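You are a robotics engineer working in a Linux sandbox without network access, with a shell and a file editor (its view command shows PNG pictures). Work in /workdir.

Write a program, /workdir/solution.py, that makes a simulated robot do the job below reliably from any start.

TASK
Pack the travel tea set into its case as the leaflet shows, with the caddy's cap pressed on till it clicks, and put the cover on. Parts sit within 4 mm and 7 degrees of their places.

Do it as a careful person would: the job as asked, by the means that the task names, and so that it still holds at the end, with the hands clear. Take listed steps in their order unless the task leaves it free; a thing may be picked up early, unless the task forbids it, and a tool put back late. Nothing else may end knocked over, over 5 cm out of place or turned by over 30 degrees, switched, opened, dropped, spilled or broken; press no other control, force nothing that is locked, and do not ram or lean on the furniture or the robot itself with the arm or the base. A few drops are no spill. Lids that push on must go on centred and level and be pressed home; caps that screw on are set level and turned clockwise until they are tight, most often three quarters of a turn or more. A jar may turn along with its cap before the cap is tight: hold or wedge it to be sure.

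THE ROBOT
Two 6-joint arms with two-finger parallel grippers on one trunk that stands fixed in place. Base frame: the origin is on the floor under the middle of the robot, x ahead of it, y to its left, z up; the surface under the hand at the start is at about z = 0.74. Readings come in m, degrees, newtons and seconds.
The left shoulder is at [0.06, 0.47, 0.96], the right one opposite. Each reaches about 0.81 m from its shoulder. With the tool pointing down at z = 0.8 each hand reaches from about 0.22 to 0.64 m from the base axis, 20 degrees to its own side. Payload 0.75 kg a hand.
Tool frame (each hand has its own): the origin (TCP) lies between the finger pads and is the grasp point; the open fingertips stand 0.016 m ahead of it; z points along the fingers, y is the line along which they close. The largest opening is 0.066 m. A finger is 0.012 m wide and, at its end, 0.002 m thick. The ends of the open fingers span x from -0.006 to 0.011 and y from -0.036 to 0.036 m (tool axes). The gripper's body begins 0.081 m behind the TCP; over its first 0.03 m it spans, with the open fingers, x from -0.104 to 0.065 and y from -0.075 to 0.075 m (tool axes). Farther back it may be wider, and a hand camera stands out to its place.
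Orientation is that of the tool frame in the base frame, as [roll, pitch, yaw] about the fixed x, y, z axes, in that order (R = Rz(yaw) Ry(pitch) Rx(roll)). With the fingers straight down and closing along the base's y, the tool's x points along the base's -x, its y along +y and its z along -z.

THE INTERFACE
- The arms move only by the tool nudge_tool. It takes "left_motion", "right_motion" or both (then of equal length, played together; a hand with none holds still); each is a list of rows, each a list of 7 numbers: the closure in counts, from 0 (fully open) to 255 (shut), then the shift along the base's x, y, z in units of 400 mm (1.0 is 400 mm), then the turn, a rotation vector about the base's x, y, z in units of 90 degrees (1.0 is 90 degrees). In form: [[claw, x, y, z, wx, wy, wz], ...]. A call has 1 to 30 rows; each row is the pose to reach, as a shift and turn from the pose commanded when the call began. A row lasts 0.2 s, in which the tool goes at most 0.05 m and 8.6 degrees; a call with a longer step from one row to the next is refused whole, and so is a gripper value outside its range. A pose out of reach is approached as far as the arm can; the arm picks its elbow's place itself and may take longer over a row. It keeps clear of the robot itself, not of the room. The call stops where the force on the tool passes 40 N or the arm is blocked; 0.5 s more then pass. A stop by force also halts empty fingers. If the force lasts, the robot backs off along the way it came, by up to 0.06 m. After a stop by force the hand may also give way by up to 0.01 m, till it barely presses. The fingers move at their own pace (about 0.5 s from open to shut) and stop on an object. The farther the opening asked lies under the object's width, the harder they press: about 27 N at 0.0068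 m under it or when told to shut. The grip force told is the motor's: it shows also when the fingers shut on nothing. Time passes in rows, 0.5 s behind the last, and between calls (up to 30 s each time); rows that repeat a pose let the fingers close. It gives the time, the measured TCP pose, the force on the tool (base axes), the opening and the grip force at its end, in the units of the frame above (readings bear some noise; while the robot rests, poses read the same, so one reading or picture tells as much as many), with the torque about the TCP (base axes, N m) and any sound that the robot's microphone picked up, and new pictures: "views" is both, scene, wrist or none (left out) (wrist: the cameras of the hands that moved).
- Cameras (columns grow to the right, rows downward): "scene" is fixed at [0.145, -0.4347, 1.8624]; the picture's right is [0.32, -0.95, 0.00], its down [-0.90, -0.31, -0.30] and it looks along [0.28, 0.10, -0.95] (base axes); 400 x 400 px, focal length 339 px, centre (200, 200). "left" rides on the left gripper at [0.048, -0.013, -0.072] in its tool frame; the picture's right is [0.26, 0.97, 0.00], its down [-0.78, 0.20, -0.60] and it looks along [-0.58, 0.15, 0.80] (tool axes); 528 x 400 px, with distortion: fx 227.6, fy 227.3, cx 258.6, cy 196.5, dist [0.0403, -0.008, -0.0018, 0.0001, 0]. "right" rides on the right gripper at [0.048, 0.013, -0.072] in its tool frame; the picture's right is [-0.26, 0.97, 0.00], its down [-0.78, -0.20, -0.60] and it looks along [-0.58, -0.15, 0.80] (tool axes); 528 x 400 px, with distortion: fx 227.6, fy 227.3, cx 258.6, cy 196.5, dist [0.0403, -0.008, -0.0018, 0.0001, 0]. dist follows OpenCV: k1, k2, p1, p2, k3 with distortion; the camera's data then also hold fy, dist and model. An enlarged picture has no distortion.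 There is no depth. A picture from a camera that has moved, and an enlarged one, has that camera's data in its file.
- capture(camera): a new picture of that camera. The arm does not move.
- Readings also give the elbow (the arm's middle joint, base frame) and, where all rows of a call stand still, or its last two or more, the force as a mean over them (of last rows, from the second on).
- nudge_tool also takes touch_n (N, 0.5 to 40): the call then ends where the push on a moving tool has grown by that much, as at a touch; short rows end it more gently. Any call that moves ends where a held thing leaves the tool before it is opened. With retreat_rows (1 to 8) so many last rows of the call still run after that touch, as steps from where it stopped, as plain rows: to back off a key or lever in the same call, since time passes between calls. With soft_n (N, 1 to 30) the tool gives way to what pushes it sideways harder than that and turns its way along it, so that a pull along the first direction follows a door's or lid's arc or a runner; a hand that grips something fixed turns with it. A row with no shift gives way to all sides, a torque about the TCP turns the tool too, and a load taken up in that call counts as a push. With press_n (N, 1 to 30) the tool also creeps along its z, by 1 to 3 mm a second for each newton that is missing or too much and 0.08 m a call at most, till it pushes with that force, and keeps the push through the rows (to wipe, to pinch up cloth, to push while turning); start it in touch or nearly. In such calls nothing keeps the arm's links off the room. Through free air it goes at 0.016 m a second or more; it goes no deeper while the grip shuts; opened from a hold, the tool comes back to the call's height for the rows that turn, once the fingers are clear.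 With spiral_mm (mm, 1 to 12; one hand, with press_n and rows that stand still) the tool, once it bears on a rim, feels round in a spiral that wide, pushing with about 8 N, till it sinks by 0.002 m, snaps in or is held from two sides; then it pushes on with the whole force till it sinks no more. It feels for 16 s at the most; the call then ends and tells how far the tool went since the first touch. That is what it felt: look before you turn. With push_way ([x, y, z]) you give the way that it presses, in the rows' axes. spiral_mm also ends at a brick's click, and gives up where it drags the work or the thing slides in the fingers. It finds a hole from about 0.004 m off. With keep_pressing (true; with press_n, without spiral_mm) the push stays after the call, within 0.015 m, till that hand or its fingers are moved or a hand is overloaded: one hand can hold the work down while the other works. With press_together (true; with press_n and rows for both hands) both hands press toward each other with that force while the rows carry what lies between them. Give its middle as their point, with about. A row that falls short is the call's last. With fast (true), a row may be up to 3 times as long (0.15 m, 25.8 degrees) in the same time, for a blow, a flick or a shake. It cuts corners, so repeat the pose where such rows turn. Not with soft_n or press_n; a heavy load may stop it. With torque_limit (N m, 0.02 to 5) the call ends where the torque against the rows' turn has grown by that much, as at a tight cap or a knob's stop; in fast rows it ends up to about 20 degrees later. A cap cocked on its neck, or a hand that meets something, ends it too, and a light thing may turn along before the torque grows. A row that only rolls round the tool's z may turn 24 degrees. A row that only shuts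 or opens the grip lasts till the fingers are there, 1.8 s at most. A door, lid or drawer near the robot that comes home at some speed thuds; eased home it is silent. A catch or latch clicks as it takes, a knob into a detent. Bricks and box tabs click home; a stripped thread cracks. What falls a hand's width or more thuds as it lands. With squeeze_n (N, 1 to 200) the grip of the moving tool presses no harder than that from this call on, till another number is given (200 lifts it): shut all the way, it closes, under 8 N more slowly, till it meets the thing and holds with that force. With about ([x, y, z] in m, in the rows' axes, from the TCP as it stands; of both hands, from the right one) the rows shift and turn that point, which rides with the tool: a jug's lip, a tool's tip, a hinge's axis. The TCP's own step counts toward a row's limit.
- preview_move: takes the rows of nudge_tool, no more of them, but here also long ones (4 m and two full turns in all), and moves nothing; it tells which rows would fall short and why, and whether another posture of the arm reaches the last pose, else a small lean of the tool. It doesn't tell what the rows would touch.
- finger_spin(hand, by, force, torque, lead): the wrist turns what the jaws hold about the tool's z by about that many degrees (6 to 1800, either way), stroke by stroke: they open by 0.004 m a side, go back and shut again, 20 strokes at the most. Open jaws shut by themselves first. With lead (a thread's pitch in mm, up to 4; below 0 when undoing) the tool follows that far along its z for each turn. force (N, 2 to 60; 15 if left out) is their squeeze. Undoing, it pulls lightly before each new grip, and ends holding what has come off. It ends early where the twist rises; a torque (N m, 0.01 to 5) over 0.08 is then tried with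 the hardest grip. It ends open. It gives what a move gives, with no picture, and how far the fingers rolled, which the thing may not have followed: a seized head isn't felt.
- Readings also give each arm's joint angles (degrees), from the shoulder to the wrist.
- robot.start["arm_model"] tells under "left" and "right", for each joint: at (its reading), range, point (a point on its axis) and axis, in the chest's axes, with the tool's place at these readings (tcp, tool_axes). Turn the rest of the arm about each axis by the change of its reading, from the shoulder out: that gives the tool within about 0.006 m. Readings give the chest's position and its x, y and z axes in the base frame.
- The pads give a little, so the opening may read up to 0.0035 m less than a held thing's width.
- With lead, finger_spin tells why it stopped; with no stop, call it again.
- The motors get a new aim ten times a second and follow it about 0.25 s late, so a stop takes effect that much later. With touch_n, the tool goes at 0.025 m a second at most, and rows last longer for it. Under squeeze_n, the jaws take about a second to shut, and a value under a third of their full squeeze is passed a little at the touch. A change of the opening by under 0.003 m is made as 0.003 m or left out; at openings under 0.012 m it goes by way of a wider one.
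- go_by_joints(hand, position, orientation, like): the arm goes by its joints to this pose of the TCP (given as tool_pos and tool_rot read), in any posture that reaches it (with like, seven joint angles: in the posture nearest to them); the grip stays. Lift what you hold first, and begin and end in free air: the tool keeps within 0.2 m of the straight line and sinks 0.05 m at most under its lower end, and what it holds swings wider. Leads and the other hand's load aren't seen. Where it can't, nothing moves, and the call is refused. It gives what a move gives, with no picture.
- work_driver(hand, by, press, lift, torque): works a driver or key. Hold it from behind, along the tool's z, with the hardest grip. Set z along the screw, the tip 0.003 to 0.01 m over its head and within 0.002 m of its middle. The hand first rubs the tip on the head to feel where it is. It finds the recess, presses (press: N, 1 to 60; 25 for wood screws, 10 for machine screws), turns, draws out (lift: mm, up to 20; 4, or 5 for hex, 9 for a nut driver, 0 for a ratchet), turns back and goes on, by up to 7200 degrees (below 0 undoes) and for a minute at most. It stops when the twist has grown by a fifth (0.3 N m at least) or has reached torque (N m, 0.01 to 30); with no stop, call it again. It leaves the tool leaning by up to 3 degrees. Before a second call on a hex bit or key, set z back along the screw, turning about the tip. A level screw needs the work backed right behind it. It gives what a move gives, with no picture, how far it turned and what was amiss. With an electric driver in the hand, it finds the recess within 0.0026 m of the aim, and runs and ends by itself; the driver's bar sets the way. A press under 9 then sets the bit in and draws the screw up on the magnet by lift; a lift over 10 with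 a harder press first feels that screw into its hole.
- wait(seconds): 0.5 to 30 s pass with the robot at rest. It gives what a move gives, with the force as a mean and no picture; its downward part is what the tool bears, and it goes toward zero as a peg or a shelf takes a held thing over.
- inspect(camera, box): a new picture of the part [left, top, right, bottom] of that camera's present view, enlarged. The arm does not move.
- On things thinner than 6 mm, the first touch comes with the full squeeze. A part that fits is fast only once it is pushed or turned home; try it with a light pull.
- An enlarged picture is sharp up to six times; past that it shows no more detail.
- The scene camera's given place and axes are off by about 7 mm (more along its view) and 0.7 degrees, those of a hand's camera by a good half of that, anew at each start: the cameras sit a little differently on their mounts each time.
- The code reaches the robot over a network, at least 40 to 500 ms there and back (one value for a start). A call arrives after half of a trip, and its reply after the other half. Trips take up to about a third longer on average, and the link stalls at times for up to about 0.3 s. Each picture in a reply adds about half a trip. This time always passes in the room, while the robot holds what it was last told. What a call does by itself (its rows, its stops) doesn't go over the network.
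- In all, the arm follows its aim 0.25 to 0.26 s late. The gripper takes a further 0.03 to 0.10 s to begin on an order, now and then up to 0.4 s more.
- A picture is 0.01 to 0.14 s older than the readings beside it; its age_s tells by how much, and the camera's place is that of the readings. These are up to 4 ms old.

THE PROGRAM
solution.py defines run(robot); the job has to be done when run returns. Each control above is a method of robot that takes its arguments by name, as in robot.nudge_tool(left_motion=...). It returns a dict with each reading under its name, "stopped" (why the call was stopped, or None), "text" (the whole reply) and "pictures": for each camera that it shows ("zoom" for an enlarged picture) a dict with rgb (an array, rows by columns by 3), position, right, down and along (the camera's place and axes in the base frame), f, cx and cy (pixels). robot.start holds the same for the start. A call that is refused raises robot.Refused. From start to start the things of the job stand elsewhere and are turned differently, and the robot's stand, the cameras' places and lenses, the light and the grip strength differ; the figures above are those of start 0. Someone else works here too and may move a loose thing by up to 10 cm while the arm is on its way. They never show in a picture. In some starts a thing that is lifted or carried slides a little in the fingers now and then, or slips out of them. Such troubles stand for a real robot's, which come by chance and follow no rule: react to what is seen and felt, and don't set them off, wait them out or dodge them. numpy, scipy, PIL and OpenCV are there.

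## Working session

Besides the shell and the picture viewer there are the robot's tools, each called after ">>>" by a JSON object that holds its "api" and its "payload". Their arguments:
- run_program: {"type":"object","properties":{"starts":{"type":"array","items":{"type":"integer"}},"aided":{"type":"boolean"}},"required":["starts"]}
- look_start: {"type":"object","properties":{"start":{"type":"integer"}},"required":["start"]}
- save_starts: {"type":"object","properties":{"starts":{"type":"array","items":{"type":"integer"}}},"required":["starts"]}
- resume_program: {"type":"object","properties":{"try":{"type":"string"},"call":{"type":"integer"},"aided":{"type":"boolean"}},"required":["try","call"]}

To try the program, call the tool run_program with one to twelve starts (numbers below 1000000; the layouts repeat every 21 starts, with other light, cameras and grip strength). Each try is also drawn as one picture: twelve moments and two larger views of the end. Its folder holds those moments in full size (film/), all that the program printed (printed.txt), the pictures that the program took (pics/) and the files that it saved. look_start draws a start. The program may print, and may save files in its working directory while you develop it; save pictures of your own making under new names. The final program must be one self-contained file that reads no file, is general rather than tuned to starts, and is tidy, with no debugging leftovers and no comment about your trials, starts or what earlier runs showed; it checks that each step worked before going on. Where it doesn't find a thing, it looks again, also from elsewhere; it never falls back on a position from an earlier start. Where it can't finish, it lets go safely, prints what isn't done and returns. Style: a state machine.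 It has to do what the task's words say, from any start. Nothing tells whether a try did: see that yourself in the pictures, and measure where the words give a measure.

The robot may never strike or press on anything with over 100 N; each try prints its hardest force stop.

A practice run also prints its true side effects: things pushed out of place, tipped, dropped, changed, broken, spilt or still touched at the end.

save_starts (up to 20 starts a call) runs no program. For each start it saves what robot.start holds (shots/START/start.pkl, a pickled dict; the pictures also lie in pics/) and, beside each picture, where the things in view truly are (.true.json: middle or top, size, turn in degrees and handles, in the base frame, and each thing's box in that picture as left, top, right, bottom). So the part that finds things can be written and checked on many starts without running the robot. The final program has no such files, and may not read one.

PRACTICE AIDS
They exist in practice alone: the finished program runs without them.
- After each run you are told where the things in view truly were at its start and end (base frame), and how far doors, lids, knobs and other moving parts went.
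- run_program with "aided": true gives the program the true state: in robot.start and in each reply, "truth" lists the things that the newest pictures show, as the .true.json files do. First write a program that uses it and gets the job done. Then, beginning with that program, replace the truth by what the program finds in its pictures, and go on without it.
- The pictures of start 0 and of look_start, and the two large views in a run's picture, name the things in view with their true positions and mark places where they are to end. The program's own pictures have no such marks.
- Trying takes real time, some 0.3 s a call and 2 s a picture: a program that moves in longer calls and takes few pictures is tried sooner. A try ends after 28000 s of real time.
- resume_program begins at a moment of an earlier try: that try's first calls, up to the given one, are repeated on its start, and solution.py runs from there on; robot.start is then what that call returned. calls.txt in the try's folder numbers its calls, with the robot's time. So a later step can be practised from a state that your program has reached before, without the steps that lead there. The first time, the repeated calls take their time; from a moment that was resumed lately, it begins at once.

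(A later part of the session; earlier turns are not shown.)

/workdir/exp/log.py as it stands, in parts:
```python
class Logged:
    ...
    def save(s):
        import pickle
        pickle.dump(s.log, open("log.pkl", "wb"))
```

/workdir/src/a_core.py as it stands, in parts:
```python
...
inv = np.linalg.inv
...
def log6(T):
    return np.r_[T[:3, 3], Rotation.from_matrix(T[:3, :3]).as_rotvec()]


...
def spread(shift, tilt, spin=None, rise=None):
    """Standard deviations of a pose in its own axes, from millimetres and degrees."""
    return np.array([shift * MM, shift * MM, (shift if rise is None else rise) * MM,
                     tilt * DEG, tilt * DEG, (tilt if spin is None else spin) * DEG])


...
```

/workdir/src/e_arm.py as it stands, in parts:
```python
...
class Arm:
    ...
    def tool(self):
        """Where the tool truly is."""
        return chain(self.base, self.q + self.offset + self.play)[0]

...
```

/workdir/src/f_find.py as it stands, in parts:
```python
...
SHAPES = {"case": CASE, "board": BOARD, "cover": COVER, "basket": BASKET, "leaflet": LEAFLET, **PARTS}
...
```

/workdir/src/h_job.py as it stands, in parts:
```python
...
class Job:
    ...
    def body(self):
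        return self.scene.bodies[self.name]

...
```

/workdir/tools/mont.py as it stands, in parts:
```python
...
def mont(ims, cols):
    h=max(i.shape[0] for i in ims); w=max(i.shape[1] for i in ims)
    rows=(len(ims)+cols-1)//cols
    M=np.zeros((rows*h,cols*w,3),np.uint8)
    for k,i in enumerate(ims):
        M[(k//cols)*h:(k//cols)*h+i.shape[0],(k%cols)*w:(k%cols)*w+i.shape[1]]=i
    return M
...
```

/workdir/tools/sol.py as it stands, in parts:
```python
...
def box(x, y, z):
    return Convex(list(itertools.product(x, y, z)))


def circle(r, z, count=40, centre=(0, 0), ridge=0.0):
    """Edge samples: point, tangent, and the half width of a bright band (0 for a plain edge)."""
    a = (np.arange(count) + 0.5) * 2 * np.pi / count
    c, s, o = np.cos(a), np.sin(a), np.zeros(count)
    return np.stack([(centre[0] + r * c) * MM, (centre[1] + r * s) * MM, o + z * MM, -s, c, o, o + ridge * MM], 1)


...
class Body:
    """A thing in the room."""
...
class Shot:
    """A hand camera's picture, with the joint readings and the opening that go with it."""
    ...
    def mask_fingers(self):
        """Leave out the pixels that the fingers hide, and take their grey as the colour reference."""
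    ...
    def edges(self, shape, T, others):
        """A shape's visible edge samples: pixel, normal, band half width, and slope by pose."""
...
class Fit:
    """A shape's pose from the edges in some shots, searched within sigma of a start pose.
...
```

View /workdir/runs/016_start8/film.png

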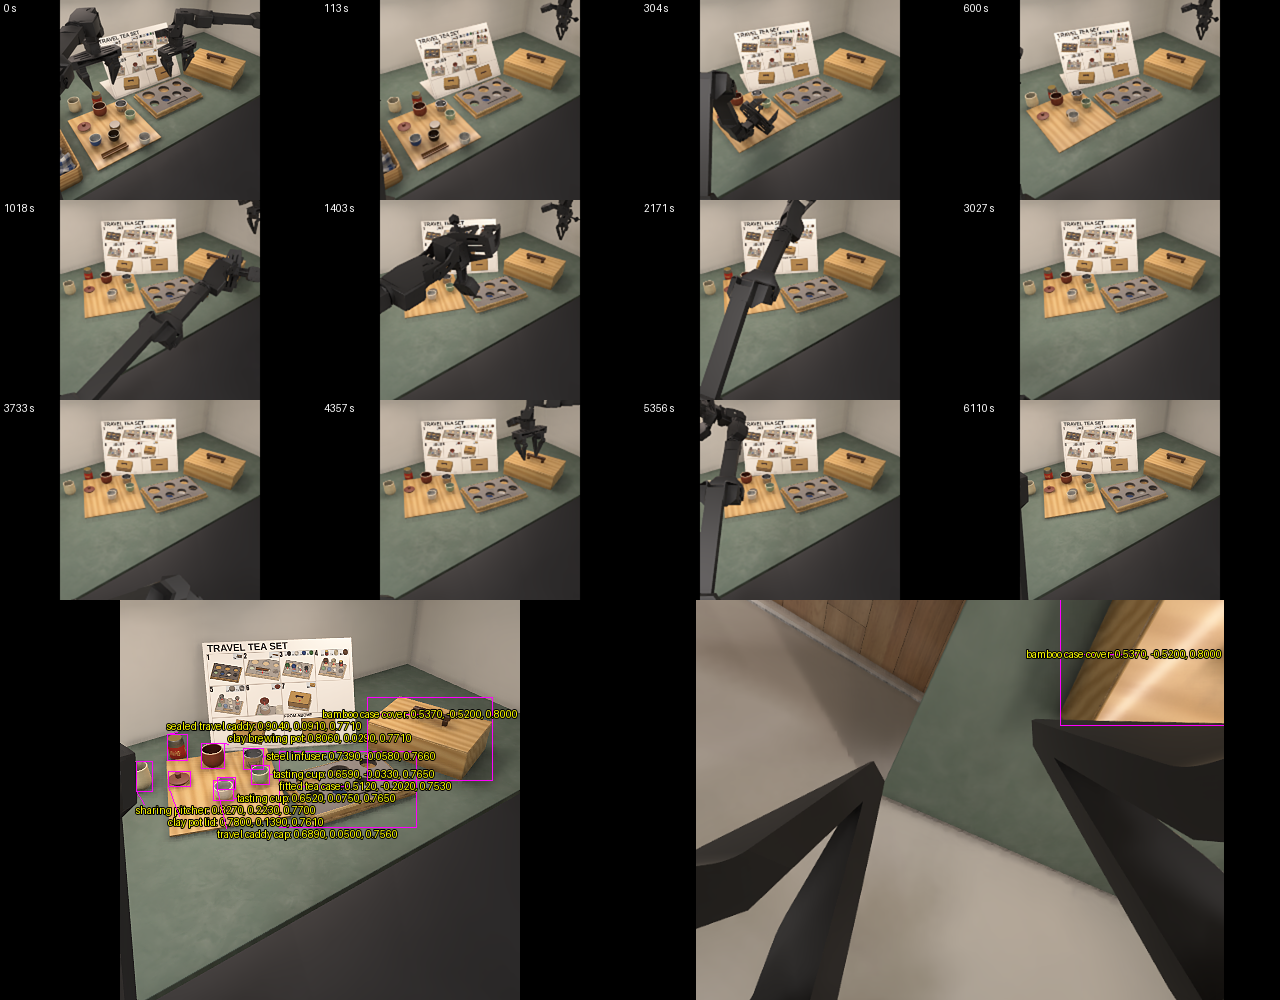

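```bash
cd /workdir && ls -la --time-style=full-iso runs/016_start8 | cut -c30-; ls -l --time-style=full-iso runs/016_start8/pics | awk '{print $7,$9}' | grep png | sed -n '1p;4p;18p;19p;24p;30p;45p;100p;300p;600p;$p'; cd tools; cat > lg.py <<'E'
import sys,pickle,glob; from dev import *
def load(run): return pickle.load(open(sorted(glob.glob(f'/workdir/runs/{run}*/log.pkl'))[0],'rb'))
if __name__=='__main__':
    log,snaps=load(sys.argv[1]); a,b=int(sys.argv[2]),int(sys.argv[3])
    for i in range(a,b+1):
        e=log[i]; o=e['out']
        if e['name']!='nudge_tool': print(i,e['name'],e['tag']); continue
        h='left' if 'left_motion' in e['args'] else 'right'; r=np.array(e['args'][h+'_motion'])
        print(i,e['tag'][:8],h[0],len(r),'d',(r[-1,1:4]*400).round(0),(r[-1,4:]*90).round(0),'p',(np.array(o[h+'_tool_pos'])*1e3).round(1),'q',np.array(o[h+'_joint angles'])[[0,1,3,4,5,6]].round(0),'f',np.array(o[h+'_contact_force']).round(0),'w%.1f'%(o[h+'_grip_width']*1e3),'STOP' if o['stopped'] else '')
E
python lg.py 016 64 97
```

```text
  4096 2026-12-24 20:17:04.498457433 +0000 .
  4096 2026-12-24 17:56:09.538837136 +0000 ..
 67632 1970-01-01 00:00:00.000000000 +0000 calls.txt
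  4096 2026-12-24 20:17:04.130457450 +0000 film
987032 1970-01-01 00:00:00.000000000 +0000 film.png
462639 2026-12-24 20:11:16.338473069 +0000 log.pkl
 36864 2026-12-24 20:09:25.862314335 +0000 pics
169090 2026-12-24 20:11:15.854473090 +0000 printed.txt
 76914 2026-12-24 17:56:09.545648700 +0000 solution.py
00:00:00.000000000 000_left.png
00:00:00.000000000 005_left.png
00:00:00.000000000 046_right.png
00:00:00.000000000 056_left.png
00:00:00.000000000 075_left.png
00:00:00.000000000 1035_right.png
00:00:00.000000000 1107_left.png
00:00:00.000000000 1348_right.png
00:00:00.000000000 2235_left.png
00:00:00.000000000 861_right.png
00:00:00.000000000 999_left.png
64 set_down l 18 d [ 47. 170. -54.] [ -9. -33. -71.] p [235.7 -54.6 755. ] q [ 70.  53.  65.   6.  59. -76.] f [-3. 14.  9.] w20.9 
65 set_down l 20 d [ -6. -95.  48.] [ 0. 20. 61.] p [ 226.7 -141.5  791.3] q [ 70.  71.  24.  17.  77. -14.] f [-6. 19.  2.] w20.9 
66 set_down l 20 d [-388. -634.   96.] [  3.  11. -17.] p [ 227.1 -142.3  791.2] q [ 70.  72.  22.  17.  78. -13.] f [-5. 16.  2.] w20.9 
67 set_down l 19 d [503. 752. -26.] [  7. -18. 125.] p [724.4 595.  781.2] q [ -8.  68.  32. -12.  56.  38.] f [12.  1. -2.] w20.9 STOP
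68 set_down l 20 d [613. 619.  81.] [-119.  -25.   36.] p [735.6 594.2 809.5] q [ -8.  68.  29. -11.  58.  38.] f [19.  3. -2.] w20.9 STOP
69 release l 2 d [0. 0. 0.] [0. 0. 0.] p [734.7 594.1 809.1] q [ -8.  68.  29. -11.  58.  38.] f [ 8.  2. -2.] w33.9 
70 release l 17 d [ 292.  -62. -166.] [-73.  -3. -99.] p [747.5 587.4 854.8] q [-8. 66. 24. -8. 60. 33.] f [5. 0. 3.] w33.9 STOP
71 capture check
72 approach l 2 d [0. 0. 0.] [0. 0. 0.] p [745.5 587.8 842. ] q [-8. 67. 25. -8. 60. 34.] f [17.  4. -1.] w62.7 
73 approach l 17 d [-470.  -55.  110.] [ 44.  10. 126.] p [283.1 533.6 970.4] q [  0.  19. 107. -22. 118. 169.] f [ 8.  0. -2.] w62.7 
74 approach l 16 d [ 124. -169. -108.] [-35.  13. -67.] p [253.9 531.9 977.9] q [ -2.  16. 112. -18. 119. 175.] f [ 8.  1. -3.] w62.7 
75 approach l 18 d [-19. 556. 154.] [ 83.  27. 116.] p [250.2 542.8 981.5] q [ -5.  16. 112. -19. 120. 175.] f [ 1. -1. -5.] w62.7 
76 approach l 18 d [200.  93. -64.] [-43. -22.  -8.] p [248.8 554.3 987. ] q [ -7.  16. 112. -20. 121. 175.] f [-6. -1. -1.] w62.7 
77 approach l 18 d [ -20. -362. -234.] [-77. -36. -82.] p [241.  207.7 759.7] q [ 51.  23. 126.  12.  35. 124.] f [ 4.  9. 21.] w61.8 
78 approach l 17 d [-115.   61.   33.] [ 36. -28. -27.] p [240.8 207.8 759.7] q [ 51.  23. 126.  12.  35. 124.] f [ 3. 10. 21.] w62.0 
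79 approach l 21 d [-316.  -11.  -60.] [-10.  84. -22.] p [240.6 207.9 759.7] q [ 51.  23. 126.  12.  35. 124.] f [ 5.  8. 18.] w62.3 
80 approach l 21 d [  82. -366.   20.] [-15. -19. -78.] p [240.6 207.9 759.7] q [ 51.  23. 126.  12.  35. 124.] f [ 4.  8. 16.] w62.3 
81 capture approach
82 search l 12 d [-45. 566.  94.] [40.  3. 56.] p [240.6 207.9 759.6] q [ 51.  23. 126.  12.  35. 124.] f [ 3. 10. 14.] w62.5 
83 search l 12 d [  1. 119.  56.] [ 3. -0. 14.] p [239.3 208.1 759.5] q [ 51.  22. 127.  12.  34. 124.] f [ 9. -5.  1.] w63.4 
84 search l 12 d [ -80. -367.   49.] [-37.  18.   4.] p [239.2 208.1 759.5] q [ 51.  22. 127.  12.  34. 124.] f [ 9. -6.  2.] w63.6 
85 search l 11 d [ 95. -49. 148.] [ -7.   4. -39.] p [319.7 162.8 893.9] q [44. 22. 94. 11. 75. 83.] f [-1.  2. -4.] w62.7 
86 capture search
87 search l 19 d [ 141. -132.   -8.] [-29.  32.  -8.] p [435.8  -1.9 857.2] q [38. 69. 23. 43. 92. 79.] f [-26.  21.   7.] w62.7 
88 capture search
89 search l 21 d [ 398.  519. -426.] [ -40.    5. -161.] p [444.    2.9 895.4] q [38. 68. 17. 43. 96. 78.] f [-27.  20.  14.] w62.7 
90 search l 21 d [-63. -29. -85.] [-78.  33. 105.] p [444.1   5.7 886.3] q [37. 68. 18. 44. 96. 77.] f [-11.   8.  10.] w62.7 
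91 search l 21 d [-113. -319.  245.] [ 25.  24. -21.] p [441.9   1.3 884.8] q [37. 68. 20. 45. 95. 77.] f [-26.  21.  10.] w62.7 
92 capture search
93 search l 19 d [  31. -257.  270.] [ 13. -68. 127.] p [440.5 -87.5 953.5] q [ 51.  62.  14.  17.  77. 114.] f [-4.  6.  1.] w62.7 
94 search l 18 d [  65.  604. -509.] [-51. -68.  76.] p [473.1 118.2 793.8] q [ 38.  46. 116. 173.  58. -55.] f [0. 1. 2.] w62.7 STOP
95 capture search
96 search l 13 d [-223.  -45. -156.] [  8.  60. -11.] p [478.1 117.4 793.3] q [ 38.  45. 115. 173.  55. -54.] f [ 1. -1.  2.] w62.7 STOP
97 search l 19 d [-295.  -46. -115.] [ 35.  39. -74.] p [473.1 106.4 788.3] q [ 37.  46. 114. 166.  52. -51.] f [ 4. -4. -2.] w62.7 STOP
```

```bash
cd /workdir/tools; python lg.py 016 36 63; python - <<'E'
from lg import *
log,snaps=load('016')
import re,collections
C=collections.Counter()
for i,e in enumerate(log):
    for l in e['out']['text'].splitlines():
        if not re.match(r'(left|right)_|clock|chest|taken|truth|stops so',l):
            k=re.sub(r'[-\d.]+','#',l)[:230]
            if k not in C: print(i,l[:300])
            C[k]+=1
print(log[67]['out'].keys())
E
```

```text
36 approach r 19 d [ -17. -279.   38.] [  5.  -2. -86.] p [ 416.1 -529.1 1020.6] q [ -8.   1.  96.  -2.  83. -38.] f [11. -2.  2.] w66.0 
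37 approach r 18 d [-146. -145.   18.] [  3.  -2. -75.] p [ 269.7 -674.5 1042.2] q [-45. -12. 107.   1.  86.   1.] f [ 4. -5.  1.] w66.0 
38 approach l 2 d [0. 0. 0.] [0. 0. 0.] p [ 266.5  677.8 1042.2] q [-45. -12. 107.   0.  85.   0.] f [ 0.  1. -1.] w42.0 
39 approach l 15 d [ 149. -231. -110.] [  3.   1. -77.] p [415.4 447.6 936.8] q [  5.   3. 110.  -2.  65. -26.] f [ 2. -0.  4.] w42.0 
40 approach l 15 d [ -77. -238.  -91.] [  2.  -1. -62.] p [339.9 211.5 844.3] q [ 44.  16. 113.  -4.  50. -47.] f [ 2. -2.  2.] w42.0 
41 approach l 3 d [ 6. -4. 12.] [-2. -1.  0.] p [340.5 210.6 845.4] q [ 44.  16. 113.  -4.  49. -47.] f [ 1. -0. -6.] w42.0 
42 capture approach
43 approach l 6 d [ -1.   5. -55.] [1. 2. 1.] p [342.7 209.  802.3] q [ 44.  22. 114.  -4.  42. -47.] f [ 1. -2.  4.] w42.0 
44 capture approach
45 approach l 4 d [ -6.  -3. -14.] [-0. -0. -1.] p [338.9 208.9 788.1] q [ 44.  24. 115.  -4.  40. -47.] f [2. 0. 3.] w42.0 
46 approach l 5 d [  0.   1. -17.] [-0.  0. -0.] p [338.2 208.  772.1] q [ 44.  26. 115.  -4.  37. -47.] f [ 1. -1.  3.] w42.0 
47 grasp l 2 d [0. 0. 0.] [0. 0. 0.] p [338.3 208.1 771.6] q [ 44.  26. 115.  -4.  37. -47.] f [ 2. -2.  4.] w20.9 
48 carry l 9 d [ 7. -3. 92.] [-1. -2.  0.] p [338.4 209.  852.3] q [ 44.  15. 113.  -3.  50. -48.] f [-1.  0. -6.] w20.9 
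49 capture carry
50 carry l 18 d [ -35. -269.    1.] [-1.  0.  2.] p [311.1 -59.  854.9] q [ 66.  55.  41.  -4.  82. -26.] f [-5. 12.  0.] w20.9 
51 capture set_down
52 set_down l 8 d [-10.   3. -70.] [ 0. -4. -1.] p [301.7 -59.7 791.6] q [ 68.  56.  52.  -9.  68. -22.] f [ 1. -3.  4.] w20.9 
53 set_down l 3 d [ 6.  0. 11.] [-1. -0. -0.] p [300.7 -57.6 788.1] q [ 68.  56.  53.  -9.  68. -22.] f [  5. -14.  -3.] w20.9 
54 set_down l 3 d [1. 0. 1.] [-0. -0. -0.] p [302.  -56.9 788.1] q [ 68.  55.  53.  -9.  68. -22.] f [  4. -14.  -4.] w20.9 
55 set_down l 3 d [-3. -1.  0.] [0. 0. 0.] p [302.  -56.7 788.2] q [ 68.  55.  53.  -9.  68. -22.] f [  6. -17.  -4.] w20.9 
56 capture set_down
57 set_down l 4 d [  3.   0. -23.] [ 0.  2. -0.] p [303.1 -56.5 775.6] q [ 67.  57.  53.  -7.  66. -23.] f [-7. 17.  2.] w20.9 
58 capture set_down
59 set_down l 13 d [-190.  421.  -25.] [7. 8. 6.] p [209.7 161.9 767.3] q [ 63.  25. 118.   2.  42. -28.] f [ 3. -7. -6.] w20.9 
60 set_down l 13 d [-164.  377.  -17.] [  9. -10.   8.] p [209.8 162.1 767.4] q [ 63.  25. 118.   2.  42. -28.] f [ 3. -7. -6.] w20.9 
61 set_down l 18 d [-58.  73.  77.] [   6.   58. -131.] p [208.1 164.4 767.7] q [ 63.  25. 118.   3.  43. -30.] f [ 0. -5. -6.] w20.9 
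62 set_down l 18 d [423. 138.   0.] [-21. -40. -42.] p [208.1 164.4 767.8] q [ 63.  25. 118.   3.  43. -30.] f [ 1. -4. -6.] w20.9 
63 set_down l 18 d [-204. -458.  -25.] [   7.   -7. -106.] p [235.7 -54.6 755. ] q [ 70.  53.  65.   7.  59. -76.] f [-4. 14.  9.] w20.9 
1 right joints allow a turn about the tool's z of: [150.0, -190.0]
3 left joints allow a turn about the tool's z of: [210.0, -140.0]
59 left hand out of reach, approached as far as the arm can: row 9 (row 9: the arm would meet the robot's body; short by 0.039 m and 1.0 degrees)
65 left hand out of reach, approached as far as the arm can: row 20 (row 20: joint 2 at its end (1 is at the shoulder); short by 0.009 m and 0.0 degrees)
67 heard: thud
67 stopped in row 19 (left hand): the force on the tool passed its limit at 40 N (the readings are from after the stop); the commanded pose is now the measured one
93 left hand out of reach, approached as far as the arm can: row 5 (row 5: the arm is stretched; short by 0.009 m and 2.0 degrees)
102 stopped in row 5 (left hand): the arm was blocked (hand on something outside); the commanded pose is now the measured one
380 left hand out of reach, approached as far as the arm can: row 2 (row 2: joint 2, 6 at its end (1 is at the shoulder); short by 0.014 m and 6.0 degrees)
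651 left hand out of reach, approached as far as the arm can: row 1 (row 1: the arm can't take that pose from this posture; short by 0.02 m and 5.0 degrees)
783 left hand out of reach, approached as far as the arm can: row 3 (row 3: joint 2, 4, 6 at its end (1 is at the shoulder); short by 0.01 m and 6.0 degrees)
876 stopped in row 10 (left hand): the arm was blocked; the commanded pose is now the measured one
1893 right hand out of reach, approached as far as the arm can: row 5 (row 5: the arm would meet the other arm; short by 0.009 m and 1.0 degrees)
2674 the left forearm leant on something, up to 18 N
dict_keys(['stopped', 'text', 'clock', 'left_tool_pos', 'left_tool_rot', 'left_contact_force', 'left_wrist_torque', 'left_grip_width', 'left_grasp_force', 'left_joint angles', 'left_elbow', 'left hand out of reach, approached as far as the arm can', 'right_tool_pos', 'right_tool_rot', 'right_contact_force', 'right_wrist_torque', 'right_grip_width', 'right_grasp_force', 'right_joint angles', 'right_elbow', "left joints allow a turn about the tool's z of", 'chest position', 'chest axes', 'heard', 'stops so far', 'stopped in row 19 (left hand)', 'truth', 'pictures'])
```

```bash
cd /workdir/tools; cat mont.py; ls ../runs/016_start8/pics/*.png | grep -v '/[0-9]\{4\}_' | sed -n 17,28p; python - <<'E'
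import cv2,numpy as np,glob
fs=[f for f in sorted(glob.glob('../runs/016_start8/pics/0??_*.png'))][18:24]
print(fs)
im=[cv2.imread(f) for f in fs]
cv2.imwrite('../out/m1.png',np.vstack([np.hstack(im[:3]),np.hstack(im[3:])]))
E
```

```text
import sys, pickle, numpy as np, cv2
def mont(ims, cols):
    h=max(i.shape[0] for i in ims); w=max(i.shape[1] for i in ims)
    rows=(len(ims)+cols-1)//cols
    M=np.zeros((rows*h,cols*w,3),np.uint8)
    for k,i in enumerate(ims):
        M[(k//cols)*h:(k//cols)*h+i.shape[0],(k%cols)*w:(k%cols)*w+i.shape[1]]=i
    return M
def save(fn,rgb): cv2.imwrite(fn,np.ascontiguousarray(rgb[...,::-1]))
../runs/016_start8/pics/043_right.png
../runs/016_start8/pics/046_right.png
../runs/016_start8/pics/056_left.png
../runs/016_start8/pics/058_left.png
../runs/016_start8/pics/064_left.png
../runs/016_start8/pics/067_left.png
../runs/016_start8/pics/072_left.png
../runs/016_start8/pics/075_left.png
../runs/016_start8/pics/091_left.png
../runs/016_start8/pics/103_left.png
../runs/016_start8/pics/108_left.png
../runs/016_start8/pics/111_left.png
['../runs/016_start8/pics/056_left.png', '../runs/016_start8/pics/058_left.png', '../runs/016_start8/pics/064_left.png', '../runs/016_start8/pics/067_left.png', '../runs/016_start8/pics/072_left.png', '../runs/016_start8/pics/075_left.png']
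```

View /workdir/out/m1.png

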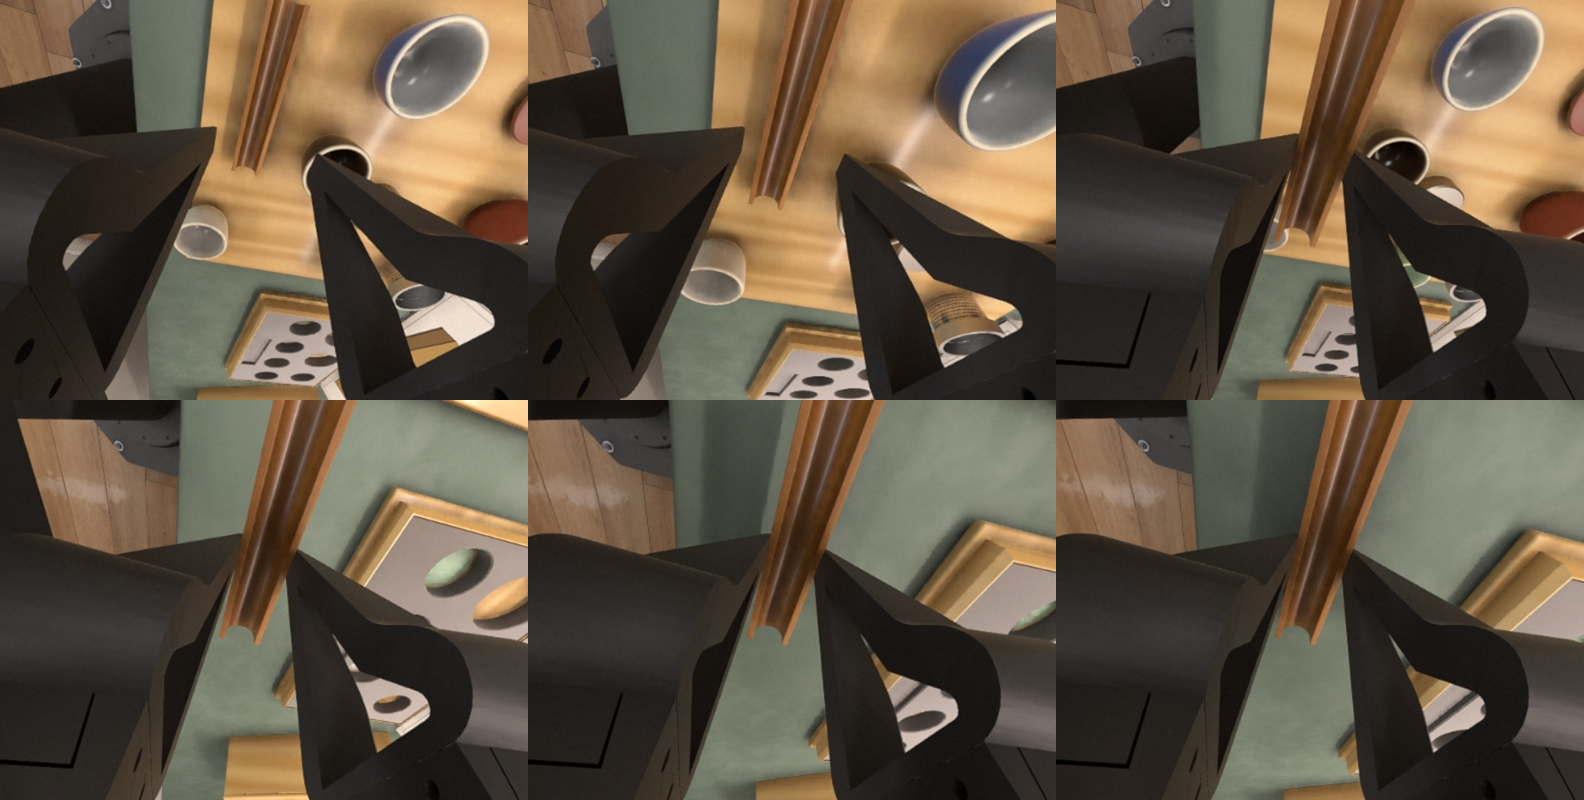

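```bash
cd /workdir
cd tools && cat > lg.py <<'E'
import sys,pickle,glob,io,json,os; from dev import *
def rundir(run): return sorted(glob.glob(f'/workdir/runs/{run}*'))[0]
def load(run): return pickle.load(open(rundir(run)+'/log.pkl','rb'))
def thaw(data):
    class U(pickle.Unpickler):
        def persistent_load(s,k):
            a,b=k.split(':'); return SHAPES.get(b) if a=='shape' else getattr(sol,b) if a=='class' else None
    return U(io.BytesIO(data)).load()
class Run:
    def __init__(s,run):
        s.dir=rundir(run); s.log,s.snaps=load(run)
        fs=sorted(glob.glob(s.dir+'/pics/*.png'),key=lambda f:int(os.path.basename(f).split('_')[0]))
        fs=[f for f in fs if not os.path.basename(f).startswith('000')]
        s.files=dict(zip([i for i,e in enumerate(s.log) if e['name']=='capture'],fs))
    def picture(s,i):
        p=dict(list(s.log[i]['out']['pictures'].values())[0]); p['rgb']=cv2.imread(s.files[i])[...,::-1].copy(); return p
    def look(s,i):
        "job before look i, its focus, and the (masked) shot"
        focus,data=s.snaps['look',i]; job=thaw(data); p=s.picture(i); shot=Shot(job.arm,p); shot.rgb=p['rgb']; shot.play=job.arm.play.copy(); shot.mask_fingers()
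        return job,focus,shot
    def state(s,i,name=None): return thaw(next(v for k,v in s.snaps.items() if k[0]=='state' and k[1]==i and name in (None,k[2])))
    def truth(s,i): return s.log[i]['out'].get('truth')
def crop(shot,bodies,box=None,S=2.0,others=()):
    im=cv2.resize(shot.rgb,None,fx=S,fy=S,interpolation=cv2.INTER_CUBIC); im=np.uint8(255*(im/255.)**.8)
    for k,b in enumerate(bodies):
        for u in shot.edges(b.shape,b.T,others)[0]: cv2.circle(im,tuple(int(x) for x in np.round((u+.5)*S-.5)),1,[(255,0,255),(0,255,255),(0,255,0)][k%3],-1)
    return im if box is None else im[int(box[1]*S):int(box[3]*S),int(box[0]*S):int(box[2]*S)]
if __name__=='__main__':
    log,snaps=load(sys.argv[1]); a,b=int(sys.argv[2]),int(sys.argv[3])
    for i in range(a,min(b+1,len(log))):
        e=log[i]; o=e['out']
        if e['name']!='nudge_tool': print(i,e['name'],e['tag']); continue
        h='left' if 'left_motion' in e['args'] else 'right'; r=np.array(e['args'][h+'_motion'])
        print(i,e['tag'][:8],h[0],len(r),'d',(r[-1,1:4]*400).round(0),(r[-1,4:]*90).round(0),'p',(np.array(o[h+'_tool_pos'])*1e3).round(1),'q',np.array(o[h+'_joint angles'])[[0,1,3,4,5,6]].round(0),'f',np.array(o[h+'_contact_force']).round(0),'w%.1f'%(o[h+'_grip_width']*1e3),'STOP' if o['stopped'] else '',o.get('heard',''))
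E
python - <<'E'
from lg import *
R=Run('016'); ims=[]
for i in (44,49):
    job,focus,shot=R.look(i)
    T=job.body.T if job.grip is None else shot.tool@inv(job.grip)
    f=Fit([shot],job.body.shape,T,spread(2.5,1.5)); print(f.support,f.count,log6(inv(T)@f.T)*[1e3,1e3,1e3,57,57,57])
    ims.append(crop(shot,[Body('',job.body.shape,T),Body('',shot.fingers,shot.tool)],(190,0,360,260),4))
save('../out/m1.png',mont(ims,2))
E
```

```text
0.4880238091720502 83 [ 4.75  2.19 -5.5   0.35 -0.11 -2.92]
0.8980329383717265 71 [ 1.69 -0.09 -1.46 -2.43  0.67  0.03]
```

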